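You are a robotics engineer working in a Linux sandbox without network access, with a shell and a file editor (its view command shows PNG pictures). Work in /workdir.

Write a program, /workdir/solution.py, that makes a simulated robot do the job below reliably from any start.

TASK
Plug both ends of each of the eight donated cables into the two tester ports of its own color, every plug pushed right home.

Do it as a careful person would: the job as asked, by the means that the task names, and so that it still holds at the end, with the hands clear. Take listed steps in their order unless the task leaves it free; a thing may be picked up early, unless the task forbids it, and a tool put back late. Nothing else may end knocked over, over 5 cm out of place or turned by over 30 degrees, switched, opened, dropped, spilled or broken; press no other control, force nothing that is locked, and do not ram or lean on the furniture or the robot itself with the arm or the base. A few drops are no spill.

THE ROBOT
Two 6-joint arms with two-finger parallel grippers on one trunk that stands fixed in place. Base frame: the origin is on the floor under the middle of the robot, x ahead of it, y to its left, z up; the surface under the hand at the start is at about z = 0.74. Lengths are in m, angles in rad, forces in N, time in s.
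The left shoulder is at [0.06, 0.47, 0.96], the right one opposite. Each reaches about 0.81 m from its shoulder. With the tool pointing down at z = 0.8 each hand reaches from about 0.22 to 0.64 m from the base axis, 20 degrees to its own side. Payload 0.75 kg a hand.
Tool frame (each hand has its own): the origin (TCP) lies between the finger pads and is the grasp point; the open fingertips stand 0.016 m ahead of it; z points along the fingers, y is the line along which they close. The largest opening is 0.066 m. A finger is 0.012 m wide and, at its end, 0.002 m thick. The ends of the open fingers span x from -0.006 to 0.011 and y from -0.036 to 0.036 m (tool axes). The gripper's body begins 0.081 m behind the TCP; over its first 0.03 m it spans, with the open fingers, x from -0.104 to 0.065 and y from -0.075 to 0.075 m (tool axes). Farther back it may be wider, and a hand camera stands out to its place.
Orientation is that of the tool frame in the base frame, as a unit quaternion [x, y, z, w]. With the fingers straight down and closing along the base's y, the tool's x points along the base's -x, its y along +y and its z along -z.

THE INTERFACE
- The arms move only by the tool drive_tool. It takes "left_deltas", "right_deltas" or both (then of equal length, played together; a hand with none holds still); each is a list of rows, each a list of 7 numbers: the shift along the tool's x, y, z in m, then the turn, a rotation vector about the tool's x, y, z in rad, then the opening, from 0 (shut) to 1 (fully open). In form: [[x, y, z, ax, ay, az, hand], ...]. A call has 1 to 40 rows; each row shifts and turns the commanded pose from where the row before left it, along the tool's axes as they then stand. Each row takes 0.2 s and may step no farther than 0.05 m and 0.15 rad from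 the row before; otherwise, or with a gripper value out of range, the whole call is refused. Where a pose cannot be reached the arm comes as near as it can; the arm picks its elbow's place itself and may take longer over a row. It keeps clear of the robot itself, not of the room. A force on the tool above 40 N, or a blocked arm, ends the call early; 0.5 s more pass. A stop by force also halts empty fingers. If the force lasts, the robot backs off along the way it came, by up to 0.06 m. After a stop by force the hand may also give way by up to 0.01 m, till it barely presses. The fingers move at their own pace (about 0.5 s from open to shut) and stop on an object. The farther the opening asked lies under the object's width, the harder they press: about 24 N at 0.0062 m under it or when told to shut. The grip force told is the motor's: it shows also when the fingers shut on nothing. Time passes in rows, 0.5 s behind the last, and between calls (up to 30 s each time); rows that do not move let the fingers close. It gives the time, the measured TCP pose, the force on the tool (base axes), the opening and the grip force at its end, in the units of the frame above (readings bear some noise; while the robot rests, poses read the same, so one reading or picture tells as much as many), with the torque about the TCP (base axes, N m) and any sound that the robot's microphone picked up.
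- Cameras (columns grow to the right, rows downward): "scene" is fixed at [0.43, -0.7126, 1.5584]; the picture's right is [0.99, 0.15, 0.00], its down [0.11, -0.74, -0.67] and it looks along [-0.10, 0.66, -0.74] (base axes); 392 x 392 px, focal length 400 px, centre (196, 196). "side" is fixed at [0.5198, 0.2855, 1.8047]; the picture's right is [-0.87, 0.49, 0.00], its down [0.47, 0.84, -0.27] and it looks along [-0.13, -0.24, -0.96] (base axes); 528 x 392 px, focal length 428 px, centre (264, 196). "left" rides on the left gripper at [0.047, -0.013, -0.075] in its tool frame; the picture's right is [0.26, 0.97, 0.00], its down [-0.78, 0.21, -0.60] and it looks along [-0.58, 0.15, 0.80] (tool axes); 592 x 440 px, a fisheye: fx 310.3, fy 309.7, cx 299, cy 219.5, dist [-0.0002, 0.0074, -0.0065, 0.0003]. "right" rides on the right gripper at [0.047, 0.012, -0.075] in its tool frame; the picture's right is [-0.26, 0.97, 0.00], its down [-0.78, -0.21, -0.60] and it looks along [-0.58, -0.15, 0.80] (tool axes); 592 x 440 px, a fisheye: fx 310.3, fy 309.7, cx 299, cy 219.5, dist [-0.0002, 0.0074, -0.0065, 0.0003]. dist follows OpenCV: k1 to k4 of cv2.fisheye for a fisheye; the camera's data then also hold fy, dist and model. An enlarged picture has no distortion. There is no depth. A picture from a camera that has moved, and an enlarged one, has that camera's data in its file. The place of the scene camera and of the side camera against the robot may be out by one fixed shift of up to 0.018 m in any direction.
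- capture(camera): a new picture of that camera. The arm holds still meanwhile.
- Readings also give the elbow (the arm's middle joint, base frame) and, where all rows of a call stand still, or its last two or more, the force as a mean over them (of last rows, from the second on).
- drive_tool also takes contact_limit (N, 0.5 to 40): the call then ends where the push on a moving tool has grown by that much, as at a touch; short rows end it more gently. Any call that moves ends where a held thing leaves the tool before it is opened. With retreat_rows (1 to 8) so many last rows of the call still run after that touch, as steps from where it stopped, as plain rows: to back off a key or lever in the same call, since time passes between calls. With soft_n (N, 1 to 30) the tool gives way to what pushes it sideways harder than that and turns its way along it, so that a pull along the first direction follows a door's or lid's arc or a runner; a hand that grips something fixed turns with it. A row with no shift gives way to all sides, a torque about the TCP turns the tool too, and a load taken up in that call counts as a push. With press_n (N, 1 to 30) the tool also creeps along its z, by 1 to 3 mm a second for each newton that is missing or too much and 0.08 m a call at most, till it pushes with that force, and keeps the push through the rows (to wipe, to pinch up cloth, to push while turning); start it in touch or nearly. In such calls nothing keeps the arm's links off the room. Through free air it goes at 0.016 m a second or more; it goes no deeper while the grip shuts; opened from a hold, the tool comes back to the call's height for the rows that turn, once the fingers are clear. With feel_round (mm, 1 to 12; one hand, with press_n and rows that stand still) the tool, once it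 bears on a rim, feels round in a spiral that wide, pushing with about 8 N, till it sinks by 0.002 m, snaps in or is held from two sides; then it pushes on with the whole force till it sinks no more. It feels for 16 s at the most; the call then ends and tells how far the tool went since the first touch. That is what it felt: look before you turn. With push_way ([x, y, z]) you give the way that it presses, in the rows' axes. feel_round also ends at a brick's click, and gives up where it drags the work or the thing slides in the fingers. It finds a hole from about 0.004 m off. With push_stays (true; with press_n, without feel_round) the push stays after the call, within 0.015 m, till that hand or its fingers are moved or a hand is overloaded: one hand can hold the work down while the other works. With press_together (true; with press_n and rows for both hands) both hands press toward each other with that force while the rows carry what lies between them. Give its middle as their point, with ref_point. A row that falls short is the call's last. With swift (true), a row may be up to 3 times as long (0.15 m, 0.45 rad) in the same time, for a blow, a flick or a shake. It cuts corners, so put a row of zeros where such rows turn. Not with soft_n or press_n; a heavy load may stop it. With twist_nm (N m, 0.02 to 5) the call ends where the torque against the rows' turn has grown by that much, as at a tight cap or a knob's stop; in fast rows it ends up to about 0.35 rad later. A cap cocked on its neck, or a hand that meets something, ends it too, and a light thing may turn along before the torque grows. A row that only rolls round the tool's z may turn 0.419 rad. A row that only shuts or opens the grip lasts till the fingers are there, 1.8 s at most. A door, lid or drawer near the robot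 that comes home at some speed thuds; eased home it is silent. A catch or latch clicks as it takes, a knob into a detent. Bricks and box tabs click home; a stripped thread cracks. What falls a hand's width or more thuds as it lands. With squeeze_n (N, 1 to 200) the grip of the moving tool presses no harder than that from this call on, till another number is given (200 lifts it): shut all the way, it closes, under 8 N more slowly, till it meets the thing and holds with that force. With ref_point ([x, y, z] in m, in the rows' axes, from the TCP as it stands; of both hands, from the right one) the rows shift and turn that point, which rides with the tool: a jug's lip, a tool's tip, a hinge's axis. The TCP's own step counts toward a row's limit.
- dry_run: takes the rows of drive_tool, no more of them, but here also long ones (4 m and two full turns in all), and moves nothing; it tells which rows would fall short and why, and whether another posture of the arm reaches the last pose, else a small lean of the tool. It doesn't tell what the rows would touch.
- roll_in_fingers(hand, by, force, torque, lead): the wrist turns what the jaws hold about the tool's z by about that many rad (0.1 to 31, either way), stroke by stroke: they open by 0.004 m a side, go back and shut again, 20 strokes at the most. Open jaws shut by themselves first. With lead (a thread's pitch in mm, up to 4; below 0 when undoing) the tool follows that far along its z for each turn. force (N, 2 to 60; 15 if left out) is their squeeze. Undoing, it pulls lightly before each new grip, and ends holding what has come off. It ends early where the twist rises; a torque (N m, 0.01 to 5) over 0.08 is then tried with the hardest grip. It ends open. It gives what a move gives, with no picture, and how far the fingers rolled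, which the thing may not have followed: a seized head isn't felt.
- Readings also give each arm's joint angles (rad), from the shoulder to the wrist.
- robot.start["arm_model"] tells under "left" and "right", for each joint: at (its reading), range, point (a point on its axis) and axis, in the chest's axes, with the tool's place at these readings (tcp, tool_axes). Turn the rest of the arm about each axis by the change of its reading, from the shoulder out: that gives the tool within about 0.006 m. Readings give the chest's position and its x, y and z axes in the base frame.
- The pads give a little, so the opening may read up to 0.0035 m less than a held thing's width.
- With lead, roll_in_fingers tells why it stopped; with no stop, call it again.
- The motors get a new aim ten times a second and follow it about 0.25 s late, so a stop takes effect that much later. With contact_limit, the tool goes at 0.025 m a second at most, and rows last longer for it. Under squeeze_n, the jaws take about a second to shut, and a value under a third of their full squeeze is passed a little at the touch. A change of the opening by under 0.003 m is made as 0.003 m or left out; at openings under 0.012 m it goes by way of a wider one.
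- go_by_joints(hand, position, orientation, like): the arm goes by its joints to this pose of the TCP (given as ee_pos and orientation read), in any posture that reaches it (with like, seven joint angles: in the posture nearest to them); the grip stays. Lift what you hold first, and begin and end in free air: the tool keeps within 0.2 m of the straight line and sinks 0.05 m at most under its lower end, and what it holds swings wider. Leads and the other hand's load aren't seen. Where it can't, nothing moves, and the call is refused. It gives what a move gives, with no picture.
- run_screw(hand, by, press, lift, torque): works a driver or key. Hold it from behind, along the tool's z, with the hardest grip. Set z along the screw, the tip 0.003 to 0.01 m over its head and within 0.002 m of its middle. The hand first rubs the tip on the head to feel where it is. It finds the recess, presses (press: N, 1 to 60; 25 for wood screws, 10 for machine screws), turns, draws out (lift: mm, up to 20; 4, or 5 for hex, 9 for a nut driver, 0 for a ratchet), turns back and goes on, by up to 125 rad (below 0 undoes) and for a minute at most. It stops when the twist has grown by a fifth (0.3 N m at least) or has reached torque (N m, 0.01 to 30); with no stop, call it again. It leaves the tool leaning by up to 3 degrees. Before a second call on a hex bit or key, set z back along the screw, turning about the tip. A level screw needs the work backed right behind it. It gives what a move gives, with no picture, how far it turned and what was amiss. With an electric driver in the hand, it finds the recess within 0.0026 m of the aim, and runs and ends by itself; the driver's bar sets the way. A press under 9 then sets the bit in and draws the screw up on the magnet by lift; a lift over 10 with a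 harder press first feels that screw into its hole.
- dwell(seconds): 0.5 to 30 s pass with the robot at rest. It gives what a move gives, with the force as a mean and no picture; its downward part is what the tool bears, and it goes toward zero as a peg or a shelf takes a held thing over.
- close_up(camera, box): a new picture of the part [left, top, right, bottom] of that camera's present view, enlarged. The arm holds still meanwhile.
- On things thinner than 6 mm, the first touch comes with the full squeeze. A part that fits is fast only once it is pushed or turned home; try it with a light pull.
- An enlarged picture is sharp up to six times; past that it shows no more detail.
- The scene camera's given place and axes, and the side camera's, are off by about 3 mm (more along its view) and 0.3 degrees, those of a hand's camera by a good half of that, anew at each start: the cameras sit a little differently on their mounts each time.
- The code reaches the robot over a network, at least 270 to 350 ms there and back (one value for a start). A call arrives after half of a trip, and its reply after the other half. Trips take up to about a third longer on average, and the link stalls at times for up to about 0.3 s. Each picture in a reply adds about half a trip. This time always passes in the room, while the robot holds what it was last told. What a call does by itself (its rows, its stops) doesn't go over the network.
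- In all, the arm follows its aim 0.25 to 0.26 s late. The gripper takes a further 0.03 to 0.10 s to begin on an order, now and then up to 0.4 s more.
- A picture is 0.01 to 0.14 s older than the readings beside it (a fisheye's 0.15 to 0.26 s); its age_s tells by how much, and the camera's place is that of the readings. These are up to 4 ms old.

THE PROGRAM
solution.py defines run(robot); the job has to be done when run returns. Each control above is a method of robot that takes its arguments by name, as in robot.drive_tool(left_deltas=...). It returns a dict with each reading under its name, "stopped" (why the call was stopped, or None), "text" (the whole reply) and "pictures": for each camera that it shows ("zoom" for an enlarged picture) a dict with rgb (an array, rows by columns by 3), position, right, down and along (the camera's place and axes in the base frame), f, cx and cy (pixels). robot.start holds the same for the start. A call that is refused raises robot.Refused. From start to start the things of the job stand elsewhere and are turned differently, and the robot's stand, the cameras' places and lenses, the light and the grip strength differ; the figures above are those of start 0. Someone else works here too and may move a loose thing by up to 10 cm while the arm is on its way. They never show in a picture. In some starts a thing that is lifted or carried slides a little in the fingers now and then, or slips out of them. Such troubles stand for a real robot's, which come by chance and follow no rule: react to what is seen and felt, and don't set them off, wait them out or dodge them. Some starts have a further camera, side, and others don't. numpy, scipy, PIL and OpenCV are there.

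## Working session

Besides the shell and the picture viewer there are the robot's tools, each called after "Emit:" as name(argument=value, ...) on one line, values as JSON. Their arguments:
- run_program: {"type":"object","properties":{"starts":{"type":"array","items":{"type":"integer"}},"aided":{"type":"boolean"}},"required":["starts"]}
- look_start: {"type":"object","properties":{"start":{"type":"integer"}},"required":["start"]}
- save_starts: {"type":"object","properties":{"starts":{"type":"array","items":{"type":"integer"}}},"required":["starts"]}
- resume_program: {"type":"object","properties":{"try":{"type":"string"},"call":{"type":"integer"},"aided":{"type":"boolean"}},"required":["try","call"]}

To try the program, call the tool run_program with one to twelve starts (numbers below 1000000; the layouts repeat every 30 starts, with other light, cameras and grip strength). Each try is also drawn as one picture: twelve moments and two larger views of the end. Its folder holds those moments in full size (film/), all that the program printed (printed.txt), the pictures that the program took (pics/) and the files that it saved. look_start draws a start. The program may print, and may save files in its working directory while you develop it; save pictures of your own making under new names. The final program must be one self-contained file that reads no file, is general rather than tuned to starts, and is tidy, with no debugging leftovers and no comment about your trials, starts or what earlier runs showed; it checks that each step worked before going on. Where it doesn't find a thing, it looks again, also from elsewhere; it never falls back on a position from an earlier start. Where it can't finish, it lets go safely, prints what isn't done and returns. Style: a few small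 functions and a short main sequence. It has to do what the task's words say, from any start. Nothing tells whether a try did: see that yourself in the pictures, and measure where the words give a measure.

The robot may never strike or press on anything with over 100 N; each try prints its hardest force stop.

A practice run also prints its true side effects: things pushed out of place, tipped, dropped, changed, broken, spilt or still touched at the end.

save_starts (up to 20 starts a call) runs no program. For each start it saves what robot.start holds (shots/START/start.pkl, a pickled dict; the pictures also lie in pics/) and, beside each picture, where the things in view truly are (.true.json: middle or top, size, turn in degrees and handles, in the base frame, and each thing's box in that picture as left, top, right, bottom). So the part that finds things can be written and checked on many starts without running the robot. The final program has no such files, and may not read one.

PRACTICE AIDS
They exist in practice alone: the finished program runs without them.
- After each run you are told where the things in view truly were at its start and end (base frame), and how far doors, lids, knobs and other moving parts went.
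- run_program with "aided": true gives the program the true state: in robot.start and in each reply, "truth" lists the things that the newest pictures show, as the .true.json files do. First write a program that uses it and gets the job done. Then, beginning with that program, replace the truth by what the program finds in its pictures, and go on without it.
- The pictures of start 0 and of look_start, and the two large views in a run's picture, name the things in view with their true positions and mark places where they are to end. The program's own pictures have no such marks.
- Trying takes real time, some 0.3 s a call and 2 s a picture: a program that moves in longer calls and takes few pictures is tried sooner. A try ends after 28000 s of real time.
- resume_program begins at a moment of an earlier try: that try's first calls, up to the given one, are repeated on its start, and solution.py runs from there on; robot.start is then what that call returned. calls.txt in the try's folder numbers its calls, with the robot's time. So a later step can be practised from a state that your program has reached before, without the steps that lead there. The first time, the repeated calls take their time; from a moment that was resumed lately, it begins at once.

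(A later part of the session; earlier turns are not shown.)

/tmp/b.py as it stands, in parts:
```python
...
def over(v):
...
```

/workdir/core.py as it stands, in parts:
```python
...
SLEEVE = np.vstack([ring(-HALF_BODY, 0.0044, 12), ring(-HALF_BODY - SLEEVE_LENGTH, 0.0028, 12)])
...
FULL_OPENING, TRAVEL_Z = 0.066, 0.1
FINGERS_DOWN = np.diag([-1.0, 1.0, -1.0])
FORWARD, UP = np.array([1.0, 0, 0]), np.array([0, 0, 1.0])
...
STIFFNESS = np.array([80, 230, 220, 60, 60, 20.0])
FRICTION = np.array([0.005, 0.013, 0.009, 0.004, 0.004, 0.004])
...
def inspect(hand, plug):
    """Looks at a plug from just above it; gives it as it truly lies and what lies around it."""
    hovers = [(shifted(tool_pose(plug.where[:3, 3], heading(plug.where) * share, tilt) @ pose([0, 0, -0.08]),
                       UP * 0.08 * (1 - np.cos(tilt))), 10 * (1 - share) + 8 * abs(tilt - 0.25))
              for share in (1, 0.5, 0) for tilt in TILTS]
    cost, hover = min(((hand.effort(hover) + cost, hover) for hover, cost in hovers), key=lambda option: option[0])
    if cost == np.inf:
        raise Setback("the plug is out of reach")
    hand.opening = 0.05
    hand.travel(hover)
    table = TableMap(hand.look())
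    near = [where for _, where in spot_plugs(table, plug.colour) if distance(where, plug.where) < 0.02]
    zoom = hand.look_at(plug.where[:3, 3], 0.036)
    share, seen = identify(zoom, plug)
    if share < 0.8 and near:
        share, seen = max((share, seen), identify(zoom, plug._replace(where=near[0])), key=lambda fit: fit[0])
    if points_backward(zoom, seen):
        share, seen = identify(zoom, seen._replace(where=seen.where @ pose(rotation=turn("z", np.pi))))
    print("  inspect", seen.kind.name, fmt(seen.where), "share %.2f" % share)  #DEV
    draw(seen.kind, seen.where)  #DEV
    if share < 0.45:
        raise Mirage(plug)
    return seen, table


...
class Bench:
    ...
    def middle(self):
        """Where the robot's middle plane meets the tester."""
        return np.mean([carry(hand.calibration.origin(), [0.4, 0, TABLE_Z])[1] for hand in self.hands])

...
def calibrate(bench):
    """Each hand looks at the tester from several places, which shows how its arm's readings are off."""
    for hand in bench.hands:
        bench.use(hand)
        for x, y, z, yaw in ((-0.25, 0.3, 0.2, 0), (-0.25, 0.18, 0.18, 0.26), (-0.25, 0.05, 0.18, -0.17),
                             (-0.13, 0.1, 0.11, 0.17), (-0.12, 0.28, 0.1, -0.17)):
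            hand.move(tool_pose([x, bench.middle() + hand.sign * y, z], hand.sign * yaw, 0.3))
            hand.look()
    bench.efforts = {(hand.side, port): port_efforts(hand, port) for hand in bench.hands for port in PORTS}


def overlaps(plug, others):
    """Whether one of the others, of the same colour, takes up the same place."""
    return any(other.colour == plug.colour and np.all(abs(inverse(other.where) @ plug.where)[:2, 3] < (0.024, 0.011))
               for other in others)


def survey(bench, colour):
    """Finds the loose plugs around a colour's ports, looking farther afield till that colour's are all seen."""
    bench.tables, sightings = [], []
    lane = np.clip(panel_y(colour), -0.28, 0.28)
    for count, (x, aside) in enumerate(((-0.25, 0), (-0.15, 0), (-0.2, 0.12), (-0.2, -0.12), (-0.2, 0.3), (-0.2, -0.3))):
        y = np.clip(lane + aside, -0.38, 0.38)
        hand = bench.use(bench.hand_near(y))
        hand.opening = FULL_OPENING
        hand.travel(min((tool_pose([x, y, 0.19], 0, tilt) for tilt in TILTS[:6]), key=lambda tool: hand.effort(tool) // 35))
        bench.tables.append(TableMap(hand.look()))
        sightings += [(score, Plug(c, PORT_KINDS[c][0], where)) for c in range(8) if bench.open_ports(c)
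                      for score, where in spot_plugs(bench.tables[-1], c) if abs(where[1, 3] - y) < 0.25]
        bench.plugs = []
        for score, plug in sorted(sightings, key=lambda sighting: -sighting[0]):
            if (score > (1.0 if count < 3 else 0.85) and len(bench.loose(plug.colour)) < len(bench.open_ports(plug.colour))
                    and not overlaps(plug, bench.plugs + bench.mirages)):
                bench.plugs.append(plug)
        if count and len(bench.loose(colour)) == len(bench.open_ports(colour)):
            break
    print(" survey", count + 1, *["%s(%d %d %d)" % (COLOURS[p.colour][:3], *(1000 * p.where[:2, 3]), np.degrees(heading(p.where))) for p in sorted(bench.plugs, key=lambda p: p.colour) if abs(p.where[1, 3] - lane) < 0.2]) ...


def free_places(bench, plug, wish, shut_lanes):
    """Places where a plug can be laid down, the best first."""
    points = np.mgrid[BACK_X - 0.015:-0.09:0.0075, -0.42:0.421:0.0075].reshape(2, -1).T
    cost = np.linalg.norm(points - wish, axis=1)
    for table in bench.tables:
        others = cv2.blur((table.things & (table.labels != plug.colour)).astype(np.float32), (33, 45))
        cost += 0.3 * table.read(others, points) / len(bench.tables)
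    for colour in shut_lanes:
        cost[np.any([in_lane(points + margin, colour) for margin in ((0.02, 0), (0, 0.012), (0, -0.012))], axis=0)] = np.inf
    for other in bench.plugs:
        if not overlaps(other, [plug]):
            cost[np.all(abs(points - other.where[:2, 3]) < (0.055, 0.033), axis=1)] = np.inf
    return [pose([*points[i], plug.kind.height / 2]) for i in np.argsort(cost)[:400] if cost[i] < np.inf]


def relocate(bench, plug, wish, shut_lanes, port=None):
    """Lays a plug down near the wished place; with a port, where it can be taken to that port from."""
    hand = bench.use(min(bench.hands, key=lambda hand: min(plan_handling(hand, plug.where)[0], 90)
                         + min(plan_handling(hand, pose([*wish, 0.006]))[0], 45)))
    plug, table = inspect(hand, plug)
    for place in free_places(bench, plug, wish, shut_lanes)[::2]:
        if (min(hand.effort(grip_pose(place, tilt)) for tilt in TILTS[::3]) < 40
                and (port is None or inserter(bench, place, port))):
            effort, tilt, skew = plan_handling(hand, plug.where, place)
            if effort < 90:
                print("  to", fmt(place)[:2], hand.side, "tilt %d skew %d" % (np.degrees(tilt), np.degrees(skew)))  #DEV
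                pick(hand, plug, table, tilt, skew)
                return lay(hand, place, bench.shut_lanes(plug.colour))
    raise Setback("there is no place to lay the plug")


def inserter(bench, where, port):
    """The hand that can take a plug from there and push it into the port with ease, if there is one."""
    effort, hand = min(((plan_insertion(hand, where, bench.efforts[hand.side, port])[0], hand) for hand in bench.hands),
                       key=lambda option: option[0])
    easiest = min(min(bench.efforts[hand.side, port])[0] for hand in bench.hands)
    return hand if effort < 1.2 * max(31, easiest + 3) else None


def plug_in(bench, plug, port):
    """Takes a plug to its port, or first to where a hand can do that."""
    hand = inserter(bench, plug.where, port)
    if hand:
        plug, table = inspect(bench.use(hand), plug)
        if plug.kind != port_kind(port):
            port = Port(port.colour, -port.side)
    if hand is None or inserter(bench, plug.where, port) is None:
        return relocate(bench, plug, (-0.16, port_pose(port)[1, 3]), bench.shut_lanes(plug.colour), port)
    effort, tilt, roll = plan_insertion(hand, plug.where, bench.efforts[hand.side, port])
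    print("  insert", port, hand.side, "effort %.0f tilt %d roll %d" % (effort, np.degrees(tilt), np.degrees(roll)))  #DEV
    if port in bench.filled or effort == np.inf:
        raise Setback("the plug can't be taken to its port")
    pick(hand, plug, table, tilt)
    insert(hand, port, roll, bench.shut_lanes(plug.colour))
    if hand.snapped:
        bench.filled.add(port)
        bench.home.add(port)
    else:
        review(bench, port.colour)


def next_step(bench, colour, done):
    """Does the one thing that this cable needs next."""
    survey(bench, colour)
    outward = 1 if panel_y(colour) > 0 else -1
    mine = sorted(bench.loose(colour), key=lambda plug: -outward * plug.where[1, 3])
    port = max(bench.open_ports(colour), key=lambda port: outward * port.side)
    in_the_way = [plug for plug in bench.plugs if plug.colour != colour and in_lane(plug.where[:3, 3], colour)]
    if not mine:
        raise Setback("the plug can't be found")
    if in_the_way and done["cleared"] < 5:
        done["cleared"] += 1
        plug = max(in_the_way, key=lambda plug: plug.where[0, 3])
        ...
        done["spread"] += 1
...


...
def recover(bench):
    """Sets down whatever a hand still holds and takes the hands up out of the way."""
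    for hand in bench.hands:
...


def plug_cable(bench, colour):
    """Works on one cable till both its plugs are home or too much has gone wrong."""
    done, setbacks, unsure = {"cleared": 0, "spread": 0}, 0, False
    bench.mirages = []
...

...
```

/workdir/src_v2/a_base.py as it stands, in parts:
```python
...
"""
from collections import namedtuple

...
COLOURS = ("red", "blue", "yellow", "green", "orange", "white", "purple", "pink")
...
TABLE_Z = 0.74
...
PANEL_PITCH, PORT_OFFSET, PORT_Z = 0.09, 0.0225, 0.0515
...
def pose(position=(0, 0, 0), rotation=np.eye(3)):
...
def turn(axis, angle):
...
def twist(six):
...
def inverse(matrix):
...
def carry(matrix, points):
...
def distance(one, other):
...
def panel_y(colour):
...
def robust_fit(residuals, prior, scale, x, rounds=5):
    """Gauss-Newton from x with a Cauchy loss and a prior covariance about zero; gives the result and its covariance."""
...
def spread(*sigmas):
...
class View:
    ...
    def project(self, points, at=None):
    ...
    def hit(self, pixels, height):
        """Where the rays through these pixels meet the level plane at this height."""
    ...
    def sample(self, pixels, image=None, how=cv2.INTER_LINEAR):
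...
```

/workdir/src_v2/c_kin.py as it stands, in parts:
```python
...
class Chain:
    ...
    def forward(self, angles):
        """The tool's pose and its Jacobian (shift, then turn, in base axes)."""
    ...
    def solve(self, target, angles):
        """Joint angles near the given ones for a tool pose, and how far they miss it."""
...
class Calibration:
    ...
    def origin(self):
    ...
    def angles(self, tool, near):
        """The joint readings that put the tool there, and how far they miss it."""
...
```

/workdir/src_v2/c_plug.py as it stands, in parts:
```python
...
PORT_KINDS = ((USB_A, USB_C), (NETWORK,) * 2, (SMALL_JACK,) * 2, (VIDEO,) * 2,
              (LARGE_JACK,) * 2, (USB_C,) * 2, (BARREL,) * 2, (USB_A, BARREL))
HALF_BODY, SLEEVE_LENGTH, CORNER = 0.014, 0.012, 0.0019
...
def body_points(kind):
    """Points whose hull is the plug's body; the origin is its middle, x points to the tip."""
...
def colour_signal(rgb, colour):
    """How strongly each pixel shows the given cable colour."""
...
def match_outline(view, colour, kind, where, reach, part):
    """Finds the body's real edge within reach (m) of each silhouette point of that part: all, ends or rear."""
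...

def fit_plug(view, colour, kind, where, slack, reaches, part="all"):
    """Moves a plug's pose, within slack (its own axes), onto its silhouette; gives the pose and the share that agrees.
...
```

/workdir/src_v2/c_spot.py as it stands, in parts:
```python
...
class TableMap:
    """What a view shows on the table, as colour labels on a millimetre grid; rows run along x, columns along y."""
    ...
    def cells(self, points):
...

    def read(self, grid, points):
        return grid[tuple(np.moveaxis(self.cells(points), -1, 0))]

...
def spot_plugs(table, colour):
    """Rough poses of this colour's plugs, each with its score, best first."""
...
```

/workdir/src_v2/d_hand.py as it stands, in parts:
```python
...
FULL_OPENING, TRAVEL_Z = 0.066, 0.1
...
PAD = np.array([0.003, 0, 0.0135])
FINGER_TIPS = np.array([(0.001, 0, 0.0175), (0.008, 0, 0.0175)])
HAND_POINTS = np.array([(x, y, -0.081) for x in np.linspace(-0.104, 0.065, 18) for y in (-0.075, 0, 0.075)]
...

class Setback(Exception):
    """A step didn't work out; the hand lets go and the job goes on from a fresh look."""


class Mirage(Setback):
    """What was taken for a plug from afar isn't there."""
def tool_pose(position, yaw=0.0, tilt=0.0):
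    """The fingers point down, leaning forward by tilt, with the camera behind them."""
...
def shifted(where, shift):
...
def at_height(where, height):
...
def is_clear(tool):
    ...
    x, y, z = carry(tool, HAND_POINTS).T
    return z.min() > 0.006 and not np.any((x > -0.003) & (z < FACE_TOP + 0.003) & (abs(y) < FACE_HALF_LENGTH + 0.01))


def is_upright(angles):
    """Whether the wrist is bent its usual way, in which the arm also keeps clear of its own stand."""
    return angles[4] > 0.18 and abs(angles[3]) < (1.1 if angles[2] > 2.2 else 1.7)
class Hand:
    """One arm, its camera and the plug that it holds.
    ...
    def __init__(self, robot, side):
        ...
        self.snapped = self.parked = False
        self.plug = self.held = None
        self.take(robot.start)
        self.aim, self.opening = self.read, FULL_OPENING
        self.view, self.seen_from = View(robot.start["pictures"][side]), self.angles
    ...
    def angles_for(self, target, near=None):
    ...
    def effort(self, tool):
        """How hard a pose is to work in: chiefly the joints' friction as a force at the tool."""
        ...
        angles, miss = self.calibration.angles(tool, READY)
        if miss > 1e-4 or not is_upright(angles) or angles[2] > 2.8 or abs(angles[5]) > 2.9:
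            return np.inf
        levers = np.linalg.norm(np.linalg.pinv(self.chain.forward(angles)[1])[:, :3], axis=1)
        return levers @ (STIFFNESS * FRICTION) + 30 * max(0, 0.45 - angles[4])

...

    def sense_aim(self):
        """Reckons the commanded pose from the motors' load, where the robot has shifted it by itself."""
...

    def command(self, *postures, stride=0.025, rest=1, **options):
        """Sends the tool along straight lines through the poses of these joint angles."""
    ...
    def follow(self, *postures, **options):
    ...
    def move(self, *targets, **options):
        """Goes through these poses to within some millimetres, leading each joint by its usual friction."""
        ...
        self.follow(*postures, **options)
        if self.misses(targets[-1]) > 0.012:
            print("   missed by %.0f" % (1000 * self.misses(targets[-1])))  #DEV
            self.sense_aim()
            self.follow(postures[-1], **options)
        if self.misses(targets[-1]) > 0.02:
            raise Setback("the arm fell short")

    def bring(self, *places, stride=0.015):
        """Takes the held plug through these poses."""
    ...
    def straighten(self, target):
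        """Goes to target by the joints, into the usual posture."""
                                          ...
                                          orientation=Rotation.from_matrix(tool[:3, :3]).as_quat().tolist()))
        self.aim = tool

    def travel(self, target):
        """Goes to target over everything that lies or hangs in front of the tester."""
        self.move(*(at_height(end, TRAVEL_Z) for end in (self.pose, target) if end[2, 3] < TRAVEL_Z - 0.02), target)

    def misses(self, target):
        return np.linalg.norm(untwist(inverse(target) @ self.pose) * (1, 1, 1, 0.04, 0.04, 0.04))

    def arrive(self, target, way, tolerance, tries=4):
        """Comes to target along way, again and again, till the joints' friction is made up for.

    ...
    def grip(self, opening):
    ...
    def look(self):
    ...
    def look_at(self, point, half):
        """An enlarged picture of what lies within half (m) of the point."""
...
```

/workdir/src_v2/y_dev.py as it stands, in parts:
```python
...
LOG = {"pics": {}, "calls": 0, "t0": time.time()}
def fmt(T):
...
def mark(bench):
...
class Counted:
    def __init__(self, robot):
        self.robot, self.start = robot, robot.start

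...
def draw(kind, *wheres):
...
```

```bash
cd /workdir && python3 - <<'EOF'
import re
def sub(path, old, new, count=1):
    s=open(path).read(); assert old in s, (path, old); open(path,'w').write(s.replace(old,new,count))

sub('src/a_base.py','from collections import namedtuple','from collections import Counter, namedtuple')

# ---- plug fitting on several views, about a pivot
s=open('src/c_plug.py').read()
s=s[:s.index('def fit_plug')]+'''def fit_plug(views, colour, kind, where, slack, reaches, part="all", pivot=0.0):
    """Moves a plug's pose, within slack (its own axes), onto its silhouettes; gives the pose and the share that agrees.

    It turns about the point at pivot on its axis. A seventh unknown lets the silhouette swell or shrink a little,
    as it does with light and blur.
    """
    step, share, hinge = np.zeros(7), 0.0, pose(pivot * np.eye(3)[0])
    scales = [view.focal[0] / distance(where, view.pose) for view in views]

    def moved(x):
        return where @ hinge @ twist(x) @ inverse(hinge)

    def residuals(x):
        return np.hstack([np.sum((view.project(carry(moved(x), points)) - pixels) * normals, axis=1) / scale + x[6]
                          for view, scale, (points, pixels, normals) in zip(views, scales, edges)])

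    for reach in reaches:
        edges = [match_outline(view, colour, kind, moved(step), reach, part) for view in views]
        if sum(len(points) for points, _, _ in edges) < 12:
            return where, 0.0
        step, _ = robust_fit(residuals, spread(slack, 5e-5), max(0.2 * reach, 0.7 / min(scales)), step)
        share = np.sum(abs(residuals(step)) < max(0.0003, 0.8 / min(scales))) / 120 / len(views)
    return moved(step), share
'''
open('src/c_plug.py','w').write(s)

# ---- hand
p='src/d_hand.py'
sub(p,'''FINGER_TIPS = np.array([(0.001, 0, 0.0175), (0.008, 0, 0.0175)])''','''FINGER_TIPS = np.array([(x, y, 0.0175) for x in (0.001, 0.008) for y in (-0.012, 0.012)])''')
sub(p,'''

class Setback(Exception):''','''GUARD_POINTS = np.array([(0.068 * t * k, y * (0.047 + 0.033 * min(1, 1.3 * t)) * (1 - 0.75 * k * t), 0.015 - 0.096 * t - back)
                         for t in np.linspace(0, 1, 7) for y in (-1, 1) for k in (0, 1) for back in (0, 0.02)]
                        + [(0.04, 0, -0.14)])
STAND_FRONT, STAND_TOP = 0.181, 0.843


class Setback(Exception):''')
sub(p,'''    return z.min() > 0.006 and''','''    return z.min() > 0.004 and''')
sub(p,'''def is_upright(angles):
    """Whether the wrist is bent its usual way, in which the arm also keeps clear of its own stand."""''','''def is_off_stand(read):
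    """Whether the robot lets the hand come to this pose (base frame), so near to its own stand."""
    x, _, z = carry(read, GUARD_POINTS).T
    return not np.any((x < STAND_FRONT) & (z < STAND_TOP))


def is_upright(angles):
    """Whether the wrist is bent its usual way."""''')
sub(p,'''        self.plug = self.held = None
''','''        self.plug = self.held = None
        self.bias = 0.0003
''')
sub(p,'''        if miss > 1e-4 or not is_upright(angles) or angles[2] > 2.8 or abs(angles[5]) > 2.9:
            return np.inf
        levers = np.linalg.norm(np.linalg.pinv(self.chain.forward(angles)[1])[:, :3], axis=1)
''','''        read, jac = self.chain.forward(angles)
        if miss > 1e-4 or not is_upright(angles) or not is_off_stand(read) or angles[2] > 2.8 or abs(angles[5]) > 2.9:
            return np.inf
        levers = np.linalg.norm(np.linalg.pinv(jac)[:, :3], axis=1)
''')
s=open(p).read()
a=s.index('    def sense_aim'); b=s.index('    def command')
open(p,'w').write(s[:a]+s[b:])
sub(p,'''        if self.misses(targets[-1]) > 0.012:
            print("   missed by %.0f" % (1000 * self.misses(targets[-1])))  #DEV
            self.sense_aim()
            self.follow(postures[-1], **options)
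        if self.misses(targets[-1]) > 0.02:
''','''        if self.misses(targets[-1]) > 0.008:  #DEV
            print("   missed by %.0f" % (1000 * self.misses(targets[-1])), LOG["calls"])  #DEV
        if self.misses(targets[-1]) > 0.025:
''')
sub(p,'''        """Goes to target over everything that lies or hangs in front of the tester."""
        self.move(*(at_height(end, TRAVEL_Z) for end in (self.pose, target) if end[2, 3] < TRAVEL_Z - 0.02), target)
''','''        """Goes to target over everything that lies or hangs in front of the tester.

        What it misses by in free air shows how the robot's commanded pose has drifted from aim.
        """
        self.move(*(at_height(end, TRAVEL_Z) for end in (self.pose, target) if end[2, 3] < TRAVEL_Z - 0.02), target)
        drift = self.angles - self.angles_for(target)
        self.aim = self.chain.forward(self.chain.solve(self.aim, self.angles)[0] + 0.4 * drift)[0]
''')
sub(p,'''        self.aim = tool
''','''        self.aim = tool
        self.travel(target)
''')
EOF
cat > src/e_plan.py <<'EOF'


# ---------------------------------------------------------------- planning

Plug = namedtuple("Plug", "colour kind where")
Port = namedtuple("Port", "colour side")
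TILTS = np.radians(np.arange(10, 46, 5))
ALL_TILTS = np.radians([-30, -20, -10, 0, 7, 15, 22, 30, 40])
ON_BODY, ON_SLEEVE = -0.002, -HALF_BODY - 0.007
LANE_HALF, LOOP_X, BACK_X = 0.05, -0.19, -0.215


def ports_of(colour):
    return [Port(colour, 1), Port(colour, -1)]


def port_pose(port):
    return pose([0, panel_y(port.colour) + port.side * PORT_OFFSET, PORT_Z])


def port_kind(port):
    return PORT_KINDS[port.colour][port.side < 0]


def seated(port, depth=None, roll=0.0, yaw=0.0, droop=0.0):
    """The pose of a port's plug with its tip this deep in; right home if no depth is given."""
    tip = port_kind(port).tip
    return (port_pose(port) @ twist([0, 0, 0, 0, -droop, yaw])
            @ pose([(tip if depth is None else depth) - tip - HALF_BODY, 0, 0], turn("x", roll)))


def tip_of(where, port):
    """Where the tip of a plug is, from the mouth of its port."""
    return carry(inverse(port_pose(port)) @ where, [HALF_BODY + port_kind(port).tip, 0, 0])


def heading(where):
    return np.arctan2(where[1, 0], where[0, 0])


def top_up(where, kind):
    """The pose, rolled about the plug's axis so that its z leaves the side that is most nearly on top."""
    roll = np.arctan2(where[2, 1], where[2, 2])
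    return where @ pose(rotation=turn("x", -roll if kind.round else -np.pi / 2 * round(roll / (np.pi / 2))))


def hold(tilt, along=ON_BODY):
    """The tool's pose in the frame of a plug that lies between the pads."""
    return tool_pose([along, 0, 0], 0, tilt) @ pose(-PAD)


def grip_pose(where, tilt, along=ON_BODY):
    tool = where @ hold(tilt, along)
    return shifted(tool, where[:3, 2] / where[2, 2] * max(0, 0.0015 - carry(tool, FINGER_TIPS)[:, 2].min()))


def in_lane(points, colour):
    """Whether a plug there would lie under this colour's cable once that is plugged in."""
    return (abs(points[..., 1] - panel_y(colour)) < LANE_HALF) & (points[..., 0] > LOOP_X)


def port_efforts(hand, port, holding=hold):
    """For each tilt of the fingers, the least effort of pushing the plug in and the roll that gives it."""
    rolls = np.radians([0, -12, 12, -24, 24] if port_kind(port).round or holding is not hold else [0])
    return [min((hand.effort(seated(port, None, roll) @ holding(tilt)) + 6 * abs(roll) + 3 * abs(tilt - 0.4), roll)
                for roll in rolls) for tilt in TILTS]


def plan_insertion(hand, where, efforts):
    """The effort, tilt and roll with which this hand best takes a plug and pushes it in."""
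    return min((max(effort, 0.75 * hand.effort(grip_pose(where, tilt))) + 0.2 * effort, tilt, roll)
               if effort < np.inf else (np.inf, tilt, roll) for tilt, (effort, roll) in zip(TILTS, efforts))


def skewed(where, skew):
    """The pose, turned by skew toward the straight ahead."""
    return pose(where[:3, 3], turn("z", -np.sign(heading(where)) * skew) @ where[:3, :3])


def plan_handling(hand, where, place=None, along=ON_BODY):
    """The effort, tilt and skew with which this hand best takes a plug and lays it down at place.

    Fingers that stand askew turn the plug as they shut.
    """
    laying = [0 if place is None else hand.effort(grip_pose(place, tilt, along)) for tilt in ALL_TILTS]
    return min((max(hand.effort(grip_pose(skewed(where, skew), tilt, along)), 1.5 * other - 15)
                + 3 * abs(tilt - 0.2) + 40 * skew, tilt, skew)
               for skew in (0, 0.4, 0.8) for tilt, other in zip(ALL_TILTS, laying))


def half_width(kind, along):
    return 0.0045 if along < -HALF_BODY else kind.width / 2


def finger_gaps(table, plug, along):
    """How much of the table is free on the left and on the right of a plug, where the fingers come down."""
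    gaps = np.arange(0.0015, 0.0121, 0.0005)
    x, y = np.meshgrid(along + np.linspace(-0.007, 0.006, 14), half_width(plug.kind, along) + gaps)
    taken = [table.read(table.things, carry(plug.where, np.dstack([x, side * y, 0 * x]))).mean(1) > 0.2 for side in (1, -1)]
    return np.array([gaps[np.argmax(np.r_[row[:-1], True])] for row in taken])


def plan_grip(table, plug):
    """The place along a plug where the fingers have the most room; on its sleeve only if its body is hemmed in."""
    costs = {ON_BODY: 0, -0.005: 0.4, 0.001: 0.4, -0.008: 1, ON_SLEEVE: 7}
    return min(costs, key=lambda along: costs[along] + np.sum((500 * np.maximum(0.0085 - finger_gaps(table, plug, along), 0)) ** 2))
EOF
```

```text
(no output)
```

```bash
cd /workdir && cat > src/f_act.py <<'EOF'


# ---------------------------------------------------------------- seeing a plug closely

RESTING = [0.005, 0.005, 1e-4, 1e-4, 1e-4, 0.15]
LOOSE = [0.005, 0.005, 0.003, 0.3, 0.15, 0.15]
JUST_TAKEN = [0.001, 0.001, 0.0004, 0.003, 0.01, 0.003]
FIRM = [0.0005, 0.0003, 0.0005, 0.003, 0.1, 0.003]
SLID = [0.003, 0.001, 0.0015, 0.003, 0.1, 0.003]
LEVEL_IN_PORT = [0.004, 0.0004, 0.0004, 0.001, 0.005, 0.05]
ASKEW_IN_PORT = [0.004, 0.0004, 0.0004, 0.03, 0.1, 0.1]
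FINE = (0.003, 0.0015, 0.001)


def best(fits):
    return max(fits, key=lambda fit: fit[1])


def identify(zoom, plug):
    """The kind and pose of a plug that fit the picture best, and how well; lying flat is preferred."""
    fits = []
    for kind in dict.fromkeys(PORT_KINDS[plug.colour]):
        trials = [(0, RESTING, 0.06)] + [(roll, LOOSE, 0) for roll in ((0,) if kind.round else (0, -0.7, 0.7, 1.57))]
        for roll, slack, bonus in trials:
            height = max(abs(np.sin(roll)) * kind.width, np.cos(roll) * kind.height) / 2
            start = pose([*plug.where[:2, 3], height], turn("z", heading(plug.where)) @ turn("x", roll))
            where, share = fit_plug([zoom], plug.colour, kind, start, slack, (0.005, *FINE))
            fits.append((Plug(plug.colour, kind, where), share + bonus))
    print("  fits", np.round([f[1] for f in fits], 2))  #DEV
    return best(fits)


def points_backward(zoom, plug):
    """Whether the cable shows at the end that was taken for the tip."""
    axis = np.outer([1, -1], np.linspace(0.022, 0.027, 8))[..., None] * FORWARD
    front, rear = colour_signal(zoom.sample(zoom.project(carry(plug.where, axis))), plug.colour).mean(1)
    return front > 1.2 * max(rear, 0.04)


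def inspect(hand, plug):
    """Looks at a plug from just above it; gives it as it truly lies and what else lies around it."""
    hovers = [(shifted(tool_pose(plug.where[:3, 3], heading(plug.where) * share, tilt) @ pose([0, 0, -0.08]),
                       UP * 0.08 * (1 - np.cos(tilt))), 10 * (1 - share) + 8 * abs(tilt - 0.25))
              for share in (1, 0.5, 0) for tilt in ALL_TILTS]
    hover, ease = best((hover, -hand.effort(hover) - cost) for hover, cost in hovers)
    if ease == -np.inf:
        raise Setback("the plug is out of reach")
    hand.opening = 0.05
    hand.travel(hover)
    table = TableMap(hand.look())
    near = [where for _, where in spot_plugs(table, plug.colour) if distance(where, plug.where) < 0.02]
    zoom = hand.look_at(plug.where[:3, 3], 0.036)
    seen, share = identify(zoom, plug)
    if share < 0.8 and near:
        seen, share = best([(seen, share), identify(zoom, plug._replace(where=near[0]))])
    if points_backward(zoom, seen):
        seen, share = identify(zoom, seen._replace(where=seen.where @ pose(rotation=turn("z", np.pi))))
    print("  inspect", seen.kind.name, fmt(seen.where), "share %.2f" % share)  #DEV
    draw(seen.kind, seen.where)  #DEV
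    if share < 0.45:
        raise Mirage(plug)
    for part in (body_points(seen.kind), SLEEVE):
        table.erase(hand.view, carry(seen.where, part))
    return seen._replace(where=top_up(seen.where, seen.kind)), table


def measure(hand, slack):
    """Finds where the held plug sits between the fingers now; it may have slid or swung there."""
    expected = hand.pose @ hand.held
    zoom = hand.look_at(expected[:3, 3], 0.03)

    def fit(start, slack):
        return fit_plug([zoom], hand.plug.colour, hand.plug.kind, start, slack, FINE, "ends")

    where, share = fit(expected, slack)
    if share < 0.25 or distance(where, expected) > 0.002:
        where, share = best([(where, share + 0.02)] + [fit(expected @ twist([x, 0, 0, 0, pitch, 0]), SLID)
                                                       for x in (0, -0.004, 0.004, -0.008, 0.008) for pitch in (0, -0.25, 0.25)])
    draw(hand.plug.kind, expected, where)  #DEV
    print("  measure", fmt(inverse(expected) @ where), "share %.2f" % share)  #DEV
    if share < 0.19:
        raise Setback("the plug doesn't show in the fingers")
    hand.held = inverse(hand.pose) @ where


def fit_in_port(views, port, slack, droops=(0,)):
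    """The pose of the plug that sticks in a port, and the share of its outline that shows it."""
    kind = port_kind(port)
    return best(fit_plug(views, port.colour, kind, seated(port, depth, 0, yaw, droop), slack, FINE, "rear", HALF_BODY + kind.tip - depth)
                for depth in np.arange(kind.tip, -0.004, -0.003) for yaw in (0, -0.13, 0.13) for droop in droops)


def view_panel(hand, colour):
    hand.opening = FULL_OPENING
    hand.travel(min((tool_pose([-0.1, panel_y(colour), 0.14], 0, tilt) for tilt in TILTS[1:]), key=lambda tool: hand.effort(tool) // 35))
    hand.look()
    return hand.look_at(np.array([-0.02, panel_y(colour), PORT_Z]), 0.05)


# ---------------------------------------------------------------- moving a plug

LIFT, PAD_GIVE = 0.018, 0.0011


def pick(hand, plug, table, tilt, skew, along):
    """Brings the open fingers down on either side of a plug, clear of its neighbours, and shuts them."""
    left, right = np.clip((finger_gaps(table, plug, along) - 0.0025) / 2, 0.0015, 0.0045)
    where = skewed(plug.where, skew)
    tool = grip_pose(where @ pose([0, (left - right) / 2, 0]), tilt, along)
    hand.opening = 2 * half_width(plug.kind, along) / np.cos(skew) + 0.012 * np.tan(skew) + left + right
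    hand.move(shifted(tool @ pose([0, 0, -0.028]), 0.03 * UP), tool @ pose([0, 0, -0.028]))
    lead = hand.arrive(tool @ pose([0, 0, -0.019]), tool[:3, 2], 0.0008, 3)
    hand.command(hand.angles_for(tool) + lead, stride=0.005, soft_n=30, contact_limit=15)
    print("  at grip", fmt(inverse(tool) @ hand.pose), hand.reply["stopped"])  #DEV
    if hand.misses(tool) > 0.007:
        raise Setback("the fingers met something")
    hand.grip(0.0)
    print("  width %.1f of %.1f" % (1000 * hand.width, 1000 * plug.kind.width), "along", 1000 * along, "gaps", 1000 * finger_gaps(table, plug, along))  #DEV
    if hand.width < 0.002:
        raise Setback("the fingers missed the plug")
    held = inverse(hand.pose) @ where
    hand.plug = plug
    hand.held = pose(held[:3, 3] * (1, 0, 1), FINGERS_DOWN @ turn("y", -np.arctan2(-held[2, 0], -held[0, 0])))


def route(hand, goal, shut_lanes):
    """Poses that take the held plug low over the table to goal, passing plugged cables at their far end."""
    start = hand.pose @ hand.held
    height = max(start[2, 3] + 0.008, goal[2, 3])
    line = np.linspace(start[:3, 3], goal[:3, 3], 30)
    if not any(in_lane(line, colour).any() for colour in shut_lanes):
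        return [at_height(start, height), goal]
    x = min(start[0, 3], LOOP_X + 0.02)
    height = max(height, 0.045 if x > LOOP_X - 0.01 else 0)
    return [at_height(start, height), pose([x, start[1, 3], height], start[:3, :3]), pose([x, goal[1, 3], height], goal[:3, :3]), goal]


def let_go(hand):
    hand.plug = None
    hand.grip(min(max(hand.width + 0.009, 0.018), FULL_OPENING))
    back = hand.pose @ pose([0, 0, -0.02])
    hand.move(back, at_height(back, max(TRAVEL_Z, back[2, 3] + 0.02)))


def lay(hand, place, shut_lanes):
    """Sets the held plug down; a flat one that was taken standing on its edge is tipped over."""
    kind = hand.plug.kind
    if not kind.round and abs(hand.width + PAD_GIVE - kind.height) < 0.0006:
        place = min((shifted(place, 0.01 * UP) @ pose(rotation=turn("x", roll)) for roll in (0.85, -0.85, 0)),
                    key=lambda place: hand.effort(place @ inverse(hand.held)) // 80)
    lowest = carry(place @ inverse(hand.held), FINGER_TIPS)[:, 2].min()
    hand.bring(*route(hand, shifted(place, UP * LIFT), shut_lanes), shifted(place, UP * max(0.0005, 0.002 - lowest)))
    let_go(hand)


# ---------------------------------------------------------------- plugging in

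STEP, MOST_FORCE, ENTERED = 0.002, 28, 0.003
AIMS = np.array([(0, 0, 0), (0, 0.0006, -0.0008), (0, -0.0006, 0.0008), (0, 0.0006, 0.0008), (0, -0.0006, -0.0008)])
WIGGLES = np.array([(0, 3, 0), (0, -3, 0), (0, 4.5, 0), (0, -4.5, 0), (0, 0, 5), (0, 0, -5), (0, 3, 0), (0, -3, 0)])


def tip_offset(hand, port):
    return tip_of(hand.pose @ hand.held, port)


def axis_of(hand, port, roll, aside):
    """The tool's pose as a function of the held plug's depth in the port."""
    return lambda depth: shifted(seated(port, depth, roll), aside) @ inverse(hand.held)


def approach(hand, port, roll, aside):
    """Lines the tip up just before the mouth; gives the joint lead that keeps it moving straight."""
    axis = axis_of(hand, port, roll, aside)
    hand.move(axis(-0.02))
    hand.look()
    for _ in range(3):
        lead = hand.arrive(axis(-0.008), FORWARD, 0.0005, 2)
        for depth in (-0.005, -0.003, -0.0015):
            goal = hand.angles_for(axis(depth))
            hand.follow(goal + lead, stride=0.003, soft_n=30)
            lead = lead + 0.5 * (goal - hand.angles)
        print("   near", np.round(1000 * (tip_offset(hand, port) - aside), 1))  #DEV
        if np.linalg.norm((tip_offset(hand, port) - aside)[1:]) < 0.0007:
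            break
    return lead


def push(hand, port, roll, aside, lead, first_force=8, overshoot=0.002):
    """Pushes straight in, by short steps and with growing force, till the plug snaps home, sticks or slips.

    A tip that sticks at the mouth is wiggled.
    """
    axis, force, trim, wiggles = axis_of(hand, port, roll, aside), 0.0, np.zeros(6), 0
    offset, sideways = tip_offset(hand, port) - aside, np.zeros(3)
    trace = ""  #DEV
    for _ in range(50):
        depth, here = offset[0], hand.angles_for(axis(offset[0]))
        trim = 0.8 * trim + 0.3 * (here - hand.angles)
        load = hand.read[:3, :3] @ hand.pose[:3, :3].T @ (force * FORWARD + sideways)
        strain = load @ hand.chain.forward(here)[1][:3] / STIFFNESS
        if hand.command(hand.angles_for(axis(depth + STEP)) + lead + trim + strain, stride=0.003, soft_n=30):
            return
        offset = tip_offset(hand, port) - aside
        trace += " %.1f,%.1f,%.1f@%d/%d%s" % (*(1000 * tip_offset(hand, port)), force, np.linalg.norm(hand.wrench[:3]), "w" * sideways.any())  #DEV
        limit = min(first_force + 6000 * max(offset[0] - 0.0015, 0), MOST_FORCE) if offset[0] > -0.0015 else 4
        stuck = force >= limit and offset[0] - depth < 0.0004
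        if (hand.snapped or offset[0] > port_kind(port).tip + overshoot or abs(offset[1:]).max() > 0.004
                or np.linalg.norm(hand.wrench[:3]) > 37 or (stuck and (abs(offset[0]) > ENTERED or wiggles == len(WIGGLES)))):
            break
        sideways, wiggles = (WIGGLES[wiggles], wiggles + 1) if stuck else (np.zeros(3), wiggles)
        force = np.clip(force + 1500 * (0.0015 - offset[0] + depth), 0, limit) * (force > 0 or offset[0] > -0.001 or offset[0] - depth < 0.0002)
    print("  push" + trace, "SNAP" if hand.snapped else "no")  #DEV
    here = hand.angles_for(axis(offset[0]))
    hand.command(here + lead - FRICTION * np.sign(hand.angles_for(axis(offset[0] + STEP)) - here) + trim, stride=0.003, soft_n=30)


def insert(hand, port, roll, shut_lanes):
    """Brings the held plug to its port, pushes it in as far as it goes and lets go."""
    if abs(hand.width + PAD_GIVE - hand.plug.kind.width) > 0.0008:
        raise Setback("the fingers don't hold the plug by its sides")
    measure(hand, JUST_TAKEN)
    low = at_height(seated(port, -0.025 if hand.held[2, 0] < 0.5 else -0.045), 0.021)
    hand.bring(*route(hand, low, shut_lanes))
    for aim in AIMS:
        hand.look()
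        measure(hand, FIRM)
        if hand.effort(seated(port, None, roll) @ inverse(hand.held)) > 60:
            raise Setback("the plug has swung in the fingers")
        hand.snapped, aside = False, aim + (0, hand.bias, 0)
        push(hand, port, roll, aside, approach(hand, port, roll, aside))
        if hand.snapped:
            hand.bias += 0.35 * (np.clip(tip_offset(hand, port)[1], -0.001, 0.0013) - hand.bias)
        if hand.snapped or tip_offset(hand, port)[0] > ENTERED:
            return let_go(hand)
        hand.bring(seated(port, -0.015, roll), low, stride=0.006)
    raise Setback("the plug won't go in")


def hold_sleeve(tilt):
    return hold(tilt, ON_SLEEVE) @ pose([0.002, 0, 0.006])


def press_home(hand, port, zoom):
    """Straightens a plug that is part of the way in and pushes it from behind its shoulder, where the fingers can't slip."""
    (effort, roll), tilt = min(zip(port_efforts(hand, port, hold_sleeve), TILTS))
    if effort == np.inf:
        raise Setback("the port is out of reach")
    where = fit_in_port([zoom], port, LEVEL_IN_PORT)[0]
    hand.opening = 0.05
    hand.travel(at_height(seated(port, tip_of(where, port)[0] - 0.03, roll) @ hold_sleeve(tilt), TRAVEL_Z))
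    hand.look()
    where, share = fit_in_port([zoom, hand.look_at(where[:3, 3], 0.035)], port, ASKEW_IN_PORT, (0, 0.15))
    draw(port_kind(port), where)  #DEV
    print("  askew", fmt(inverse(seated(port)) @ where), np.round(1000 * tip_of(where, port), 1), "share %.2f" % share)  #DEV
    straight = seated(port, tip_of(where, port)[0], roll)
    tool = shifted(straight, carry(where, ON_SLEEVE * FORWARD) - carry(straight, ON_SLEEVE * FORWARD)) @ hold_sleeve(tilt)
    hand.opening, behind = 0.024, shifted(tool, -0.008 * FORWARD)
    hand.move(at_height(behind, TRAVEL_Z), behind)
    lead = hand.arrive(tool, FORWARD, 0.0008, 3)
    hand.grip(0.0)
    print("  press width %.1f" % (1000 * hand.width), "tilt %d" % np.degrees(tilt), fmt(inverse(tool) @ hand.pose))  #DEV
    hand.held, hand.snapped = inverse(hold_sleeve(tilt)), False
    if 0.002 < hand.width < 0.0095:
        hand.follow(hand.angles_for(straight @ hold_sleeve(tilt)) + lead, stride=0.003, soft_n=30)
        push(hand, port, roll, np.array([0, hand.bias, 0]), lead, MOST_FORCE, 0.01)
    let_go(hand)
EOF
python3 - <<'EOF'
p='/workdir/src/c_spot.py'
s=open(p).read()
s=s.replace('''    def read(self, grid, points):
''','''    def erase(self, view, points):
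        """Takes the hull of these points, as the view shows it, out of things."""
        corners = self.cells(view.hit(view.project(points), 0.006))[:, ::-1].astype(np.int32)
        mask = cv2.fillConvexPoly(np.zeros(self.SHAPE, np.uint8), cv2.convexHull(corners), 1)
        self.things &= ~ndimage.binary_dilation(mask, iterations=2)

    def read(self, grid, points):
''')
open(p,'w').write(s)
EOF
cat > src/g_job.py <<'EOF'


# ---------------------------------------------------------------- the job

ORDER = (0, 1, 2, 7, 6, 5, 3, 4)
PORTS = [port for colour in range(8) for port in ports_of(colour)]


class Bench:
    """The two hands, the state of the ports, what was last seen on the table and what has been tried on this cable."""

    def __init__(self, robot):
        self.hands = [Hand(robot, "left"), Hand(robot, "right")]
        self.filled, self.snapped, self.pressed, self.home = set(), set(), set(), set()
        self.plugs, self.mirages, self.tables, self.efforts, self.tried = [], [], [], {}, Counter()

    def use(self, hand):
        for other in self.hands:
            if other is not hand and not other.parked:
                other.travel(self.parking(other))
                other.parked = True
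        return hand

    def parking(self, hand):
        return tool_pose([-0.2, self.middle() + 0.33 * hand.sign, 0.25])

    def hand_near(self, y):
        return self.hands[int(y < self.middle())]

    def middle(self):
        """Where the robot's middle plane meets the tester."""
        return np.mean([carry(hand.calibration.origin(), [0.4, 0, TABLE_Z])[1] for hand in self.hands])

    def shut_lanes(self, but=None):
        return {port.colour for port in self.filled} - {but}

    def open_ports(self, colour):
        return [port for port in ports_of(colour) if port not in self.filled]

    def loose(self, colour):
        return [plug for plug in self.plugs if plug.colour == colour]


def calibrate(bench):
    """Each hand looks at the tester from several places, which shows how its arm's readings are off."""
    for hand in bench.hands:
        bench.use(hand)
        for x, y, z, yaw in ((-0.25, 0.3, 0.2, 0), (-0.25, 0.18, 0.18, 0.26), (-0.25, 0.05, 0.18, -0.17),
                             (-0.13, 0.1, 0.11, 0.17), (-0.12, 0.28, 0.1, -0.17)):
            hand.travel(tool_pose([x, bench.middle() + hand.sign * y, z], hand.sign * yaw, 0.3))
            hand.look()
    bench.efforts = {(hand.side, port): port_efforts(hand, port) for hand in bench.hands for port in PORTS}


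def overlaps(plug, others):
    """Whether one of the others, of the same colour, takes up the same place."""
    return any(other.colour == plug.colour and np.all(abs(inverse(other.where) @ plug.where)[:2, 3] < (0.024, 0.011))
               for other in others)


def survey(bench, colour):
    """Finds the loose plugs around a colour's ports, looking farther afield till that colour's are all seen."""
    bench.tables, sightings = [], []
    lane = np.clip(panel_y(colour), -0.28, 0.28)
    for count, (x, aside) in enumerate(((-0.25, 0), (-0.15, 0), (-0.2, 0.12), (-0.2, -0.12), (-0.2, 0.3), (-0.2, -0.3))):
        y = np.clip(lane + aside, -0.38, 0.38)
        hand = bench.use(bench.hand_near(y))
        hand.opening = FULL_OPENING
        hand.travel(min((tool_pose([x, y, 0.19], 0, tilt) for tilt in ALL_TILTS[3:7]), key=lambda tool: hand.effort(tool) // 35))
        bench.tables.append(TableMap(hand.look()))
        sightings += [(score, Plug(c, PORT_KINDS[c][0], where)) for c in range(8) if bench.open_ports(c)
                      for score, where in spot_plugs(bench.tables[-1], c) if abs(where[1, 3] - y) < 0.25]
        bench.plugs = []
        for score, plug in sorted(sightings, key=lambda sighting: -sighting[0]):
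            if (score > (1.0 if count < 3 else 0.85) and len(bench.loose(plug.colour)) < len(bench.open_ports(plug.colour))
                    and not overlaps(plug, bench.plugs + bench.mirages)):
                bench.plugs.append(plug)
        if count and len(bench.loose(colour)) == len(bench.open_ports(colour)):
            break
    print(" survey", count + 1, *["%s(%d %d %d)" % (COLOURS[p.colour][:3], *(1000 * p.where[:2, 3]), np.degrees(heading(p.where))) for p in sorted(bench.plugs, key=lambda p: p.colour) if abs(p.where[1, 3] - lane) < 0.2])  #DEV


def free_places(bench, plug, wish, shut_lanes):
    """Places where a plug can be laid down, the best first."""
    points = np.mgrid[BACK_X - 0.01:-0.09:0.01, -0.42:0.421:0.01].reshape(2, -1).T
    cost = np.linalg.norm(points - wish, axis=1)
    for table in bench.tables:
        others = cv2.blur((table.things & (table.labels != plug.colour)).astype(np.float32), (33, 45))
        cost += 0.3 * table.read(others, points) / len(bench.tables)
    for colour in shut_lanes:
        cost[np.any([in_lane(points + margin, colour) for margin in ((0.02, 0), (0, 0.012), (0, -0.012))], axis=0)] = np.inf
    for other in bench.plugs:
        if not overlaps(other, [plug]):
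            cost[np.all(abs(points - other.where[:2, 3]) < (0.055, 0.033), axis=1)] = np.inf
    return [pose([*points[i], plug.kind.height / 2]) for i in np.argsort(cost)[:150] if cost[i] < np.inf]


def inserter(bench, where, port, lenience=0):
    """The hand that can take a plug from there and push it into the port with ease, if there is one."""
    hand, ease = best((hand, -plan_insertion(hand, where, bench.efforts[hand.side, port])[0]) for hand in bench.hands)
    easiest = min(min(bench.efforts[hand.side, port])[0] for hand in bench.hands)
    return hand if -ease < (1.2 + 0.3 * lenience) * max(31, easiest + 3) else None


def relocate(bench, plug, wish, shut_lanes, port=None):
    """Lays a plug down near the wished place; with a port, where it can be taken to that port from."""
    hand = bench.use(min(bench.hands, key=lambda hand: min(plan_handling(hand, plug.where)[0], 90)
                         + min(plan_handling(hand, pose([*wish, 0.006]))[0], 45)))
    plug, table = inspect(hand, plug)
    along, places = plan_grip(table, plug), free_places(bench, plug, wish, shut_lanes)
    handy = (place for place in places[:40] if port is None or all(
        inserter(bench, place @ twist([-0.012, 0, 0, 0, 0, yaw]), port) for yaw in (-0.2, 0.2)))
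    for place in chain(handy, places, (place @ twist([0, 0, 0, 0, 0, heading(plug.where) / 2]) for place in places[:20])):
        if min(hand.effort(grip_pose(place, tilt)) for tilt in ALL_TILTS[3::2]) < 40:
            effort, tilt, skew = plan_handling(hand, plug.where, place, along)
            if effort < 90:
                print("  to", fmt(place)[:2], hand.side, "tilt %d skew %d" % (np.degrees(tilt), np.degrees(skew)))  #DEV
                pick(hand, plug, table, tilt, skew, along)
                return lay(hand, place, bench.shut_lanes(plug.colour))
    raise Setback("there is no place to lay the plug")


def plug_in(bench, plug, port):
    """Takes a plug to its port, or first to where a hand can do that."""
    hand, along = inserter(bench, plug.where, port, bench.tried[port]), ON_BODY
    if hand:
        plug, table = inspect(bench.use(hand), plug)
        port = port if plug.kind == port_kind(port) else Port(port.colour, -port.side)
        along = plan_grip(table, plug)
    if not hand or not inserter(bench, plug.where, port, bench.tried[port] + 0.2) or along == ON_SLEEVE:
        bench.tried[port] += 1
        return relocate(bench, plug, (-0.14, port_pose(port)[1, 3]), bench.shut_lanes(plug.colour), port)
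    effort, tilt, roll = plan_insertion(hand, plug.where, bench.efforts[hand.side, port])
    print("  insert", port, hand.side, "effort %.0f tilt %d roll %d" % (effort, np.degrees(tilt), np.degrees(roll)))  #DEV
    if port in bench.filled or effort == np.inf:
        raise Setback("the plug can't be taken to its port")
    pick(hand, plug, table, tilt, 0, along)
    insert(hand, port, roll, bench.shut_lanes(plug.colour))
    bench.filled.add(port)
    if hand.snapped:
        bench.snapped.add(port)


def next_step(bench, colour):
    """Does the one thing that this cable needs next: makes room for it, or plugs one end in."""
    survey(bench, colour)
    outward = 1 if panel_y(colour) > 0 else -1
    mine = sorted(bench.loose(colour), key=lambda plug: -outward * plug.where[1, 3])
    port = max(bench.open_ports(colour), key=lambda port: outward * port.side)
    in_the_way = [plug for plug in bench.plugs if plug.colour != colour and in_lane(plug.where[:3, 3], colour)]
    if not mine:
        raise Setback("the plug can't be found")
    if in_the_way and bench.tried["clearing"] < 5:
        bench.tried["clearing"] += 1
        plug = max(in_the_way, key=lambda plug: plug.where[0, 3])
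        print(" clear", COLOURS[plug.colour])  #DEV
        return relocate(bench, plug, (BACK_X, plug.where[1, 3]), bench.shut_lanes() | {colour})
    if len(mine) == 2 and outward * (port_pose(port)[1, 3] - mine[1].where[1, 3]) < 0.025 and bench.tried["spreading"] < 3:
        bench.tried["spreading"] += 1
        print(" spread")  #DEV
        room = 0.05 if colour + outward in bench.shut_lanes() else 0.08
        wish = (min(mine[1].where[0, 3], -0.1), port_pose(port)[1, 3] - outward * room)
        return relocate(bench, mine[1], wish, bench.shut_lanes(colour))
    plug_in(bench, mine[0], port)


def review(bench, colour):
    """Sees which of a colour's ports have a plug and which of those are right home; gives the picture."""
    zoom = view_panel(bench.use(bench.hand_near(panel_y(colour))), colour)
    for port in ports_of(colour):
        where, share = fit_in_port([zoom], port, LEVEL_IN_PORT)
        print("  port", port.side, fmt(inverse(seated(port)) @ where), "share %.2f" % share)  #DEV
        short = port_kind(port).tip - tip_of(where, port)[0] if share > 0.14 else np.inf
        for record in (bench.filled, bench.home) + (bench.snapped, bench.pressed) * bool(short > 0.0025):
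            record.discard(port)
        if short < np.inf:
            bench.filled.add(port)
        if port in bench.snapped or (port in bench.pressed and short < 0.0015):
            bench.home.add(port)
    return zoom


def finish(bench, port, zoom):
    """Presses a plug home that is only part of the way in."""
    bench.tried["pressing", port] += 1
    hand = bench.use(min(bench.hands, key=lambda hand: min(bench.efforts[hand.side, port])))
    press_home(hand, port, zoom)
    (bench.snapped if hand.snapped else bench.pressed).add(port)


def put_down(bench, hand):
    """Draws the held plug back from the tester and lays it at a free place."""
    back = shifted(hand.pose, FORWARD * min(0, -0.08 - hand.pose[0, 3]))
    hand.move(back, stride=0.01)
    where, shut_lanes = hand.pose @ hand.held, bench.shut_lanes(hand.plug.colour)
    places = free_places(bench, hand.plug, (-0.14, where[1, 3]), shut_lanes)[::3]
    lay(hand, next((place for place in places if hand.effort(place @ inverse(hand.held)) < 60), at_height(where, 0.007)), shut_lanes)


def recover(bench):
    """Sets down whatever a hand still holds and takes the hands up out of the way."""
    for hand in bench.hands:
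        for attempt in range(4):
            try:
                if hand.plug and hand.width > 0.002 and attempt < 2:
                    put_down(bench, hand)
                if attempt < 3 and (hand.pose[2, 3] < TRAVEL_Z - 0.02 or not hand.opening):
                    let_go(hand)
                if attempt > 1 or hand.angles[4] < 0 or abs(hand.angles[3]) > 1.7 or distance(hand.aim, hand.read) > 0.025:
                    hand.straighten(bench.parking(hand))
                break
            except (Setback, hand.robot.Refused) as reason:
                print("  recover", reason)  #DEV


def plug_cable(bench, colour):
    """Works on one cable till both its plugs are seen to be home or too much has gone wrong.

    Tells whether there was nothing to do.
    """
    bench.tried, bench.mirages, unsure = Counter(), [], colour in bench.shut_lanes()
    for step in range(18):
        print(COLOURS[colour], "t=%d" % max(h.reply["time_s"] for h in bench.hands), mark(bench))  #DEV
        try:
            if unsure or not bench.open_ports(colour) or bench.filled.intersection(ports_of(colour)) - bench.snapped - bench.home:
                zoom, unsure = review(bench, colour), False
            loose = [port for port in ports_of(colour) if port in bench.filled - bench.home - bench.snapped
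                     and bench.tried["pressing", port] < 3]
            if loose:
                finish(bench, loose[0], zoom)
            elif bench.open_ports(colour):
                next_step(bench, colour)
            else:
                return step == 0
        except Mirage as mirage:
            print("  MIRAGE")  #DEV
            bench.mirages.append(mirage.args[0])
        except (Setback, bench.hands[0].robot.Refused) as reason:
            print("  SETBACK", reason)  #DEV
            recover(bench)
            bench.tried["setbacks"], unsure = bench.tried["setbacks"] + 1, True
            if bench.tried["setbacks"] > 3:
                break
    return False


def run(robot):
    bench = Bench(robot)
    calibrate(bench)
    for _ in range(LOG.get("rounds", 3)):
        if all([plug_cable(bench, colour) for colour in LOG.get("order", ORDER)]):
            break
    bench.use(None)
    for port in PORTS:
        if port not in bench.home:
            print(f"Not done: the {COLOURS[port.colour]} plug in the {'left' if port.side > 0 else 'right'} port isn't home.")
EOF
sed -i 's/^from collections import Counter, namedtuple/from collections import Counter, namedtuple\nfrom itertools import chain/' src/a_base.py
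python3 - <<'EOF'
p='/workdir/src/y_dev.py'
s=open(p).read()
s=s.replace("self.robot, self.start = robot, robot.start","self.robot, self.start, self.Refused = robot, robot.start, robot.Refused")
open(p,'w').write(s)
EOF
grep -n "chain" src/*.py | grep -v "self.chain\|hand.chain" ; bash tools/build.sh; python3 -c "import core"
```

```text
src/a_base.py:8:from itertools import chain
src/c_kin.py:47:    def __init__(self, chain, view):
src/g_job.py:113:    for place in chain(handy, places, (place @ twist([0, 0, 0, 0, 0, heading(plug.where) / 2]) for place in places[:20])):
```

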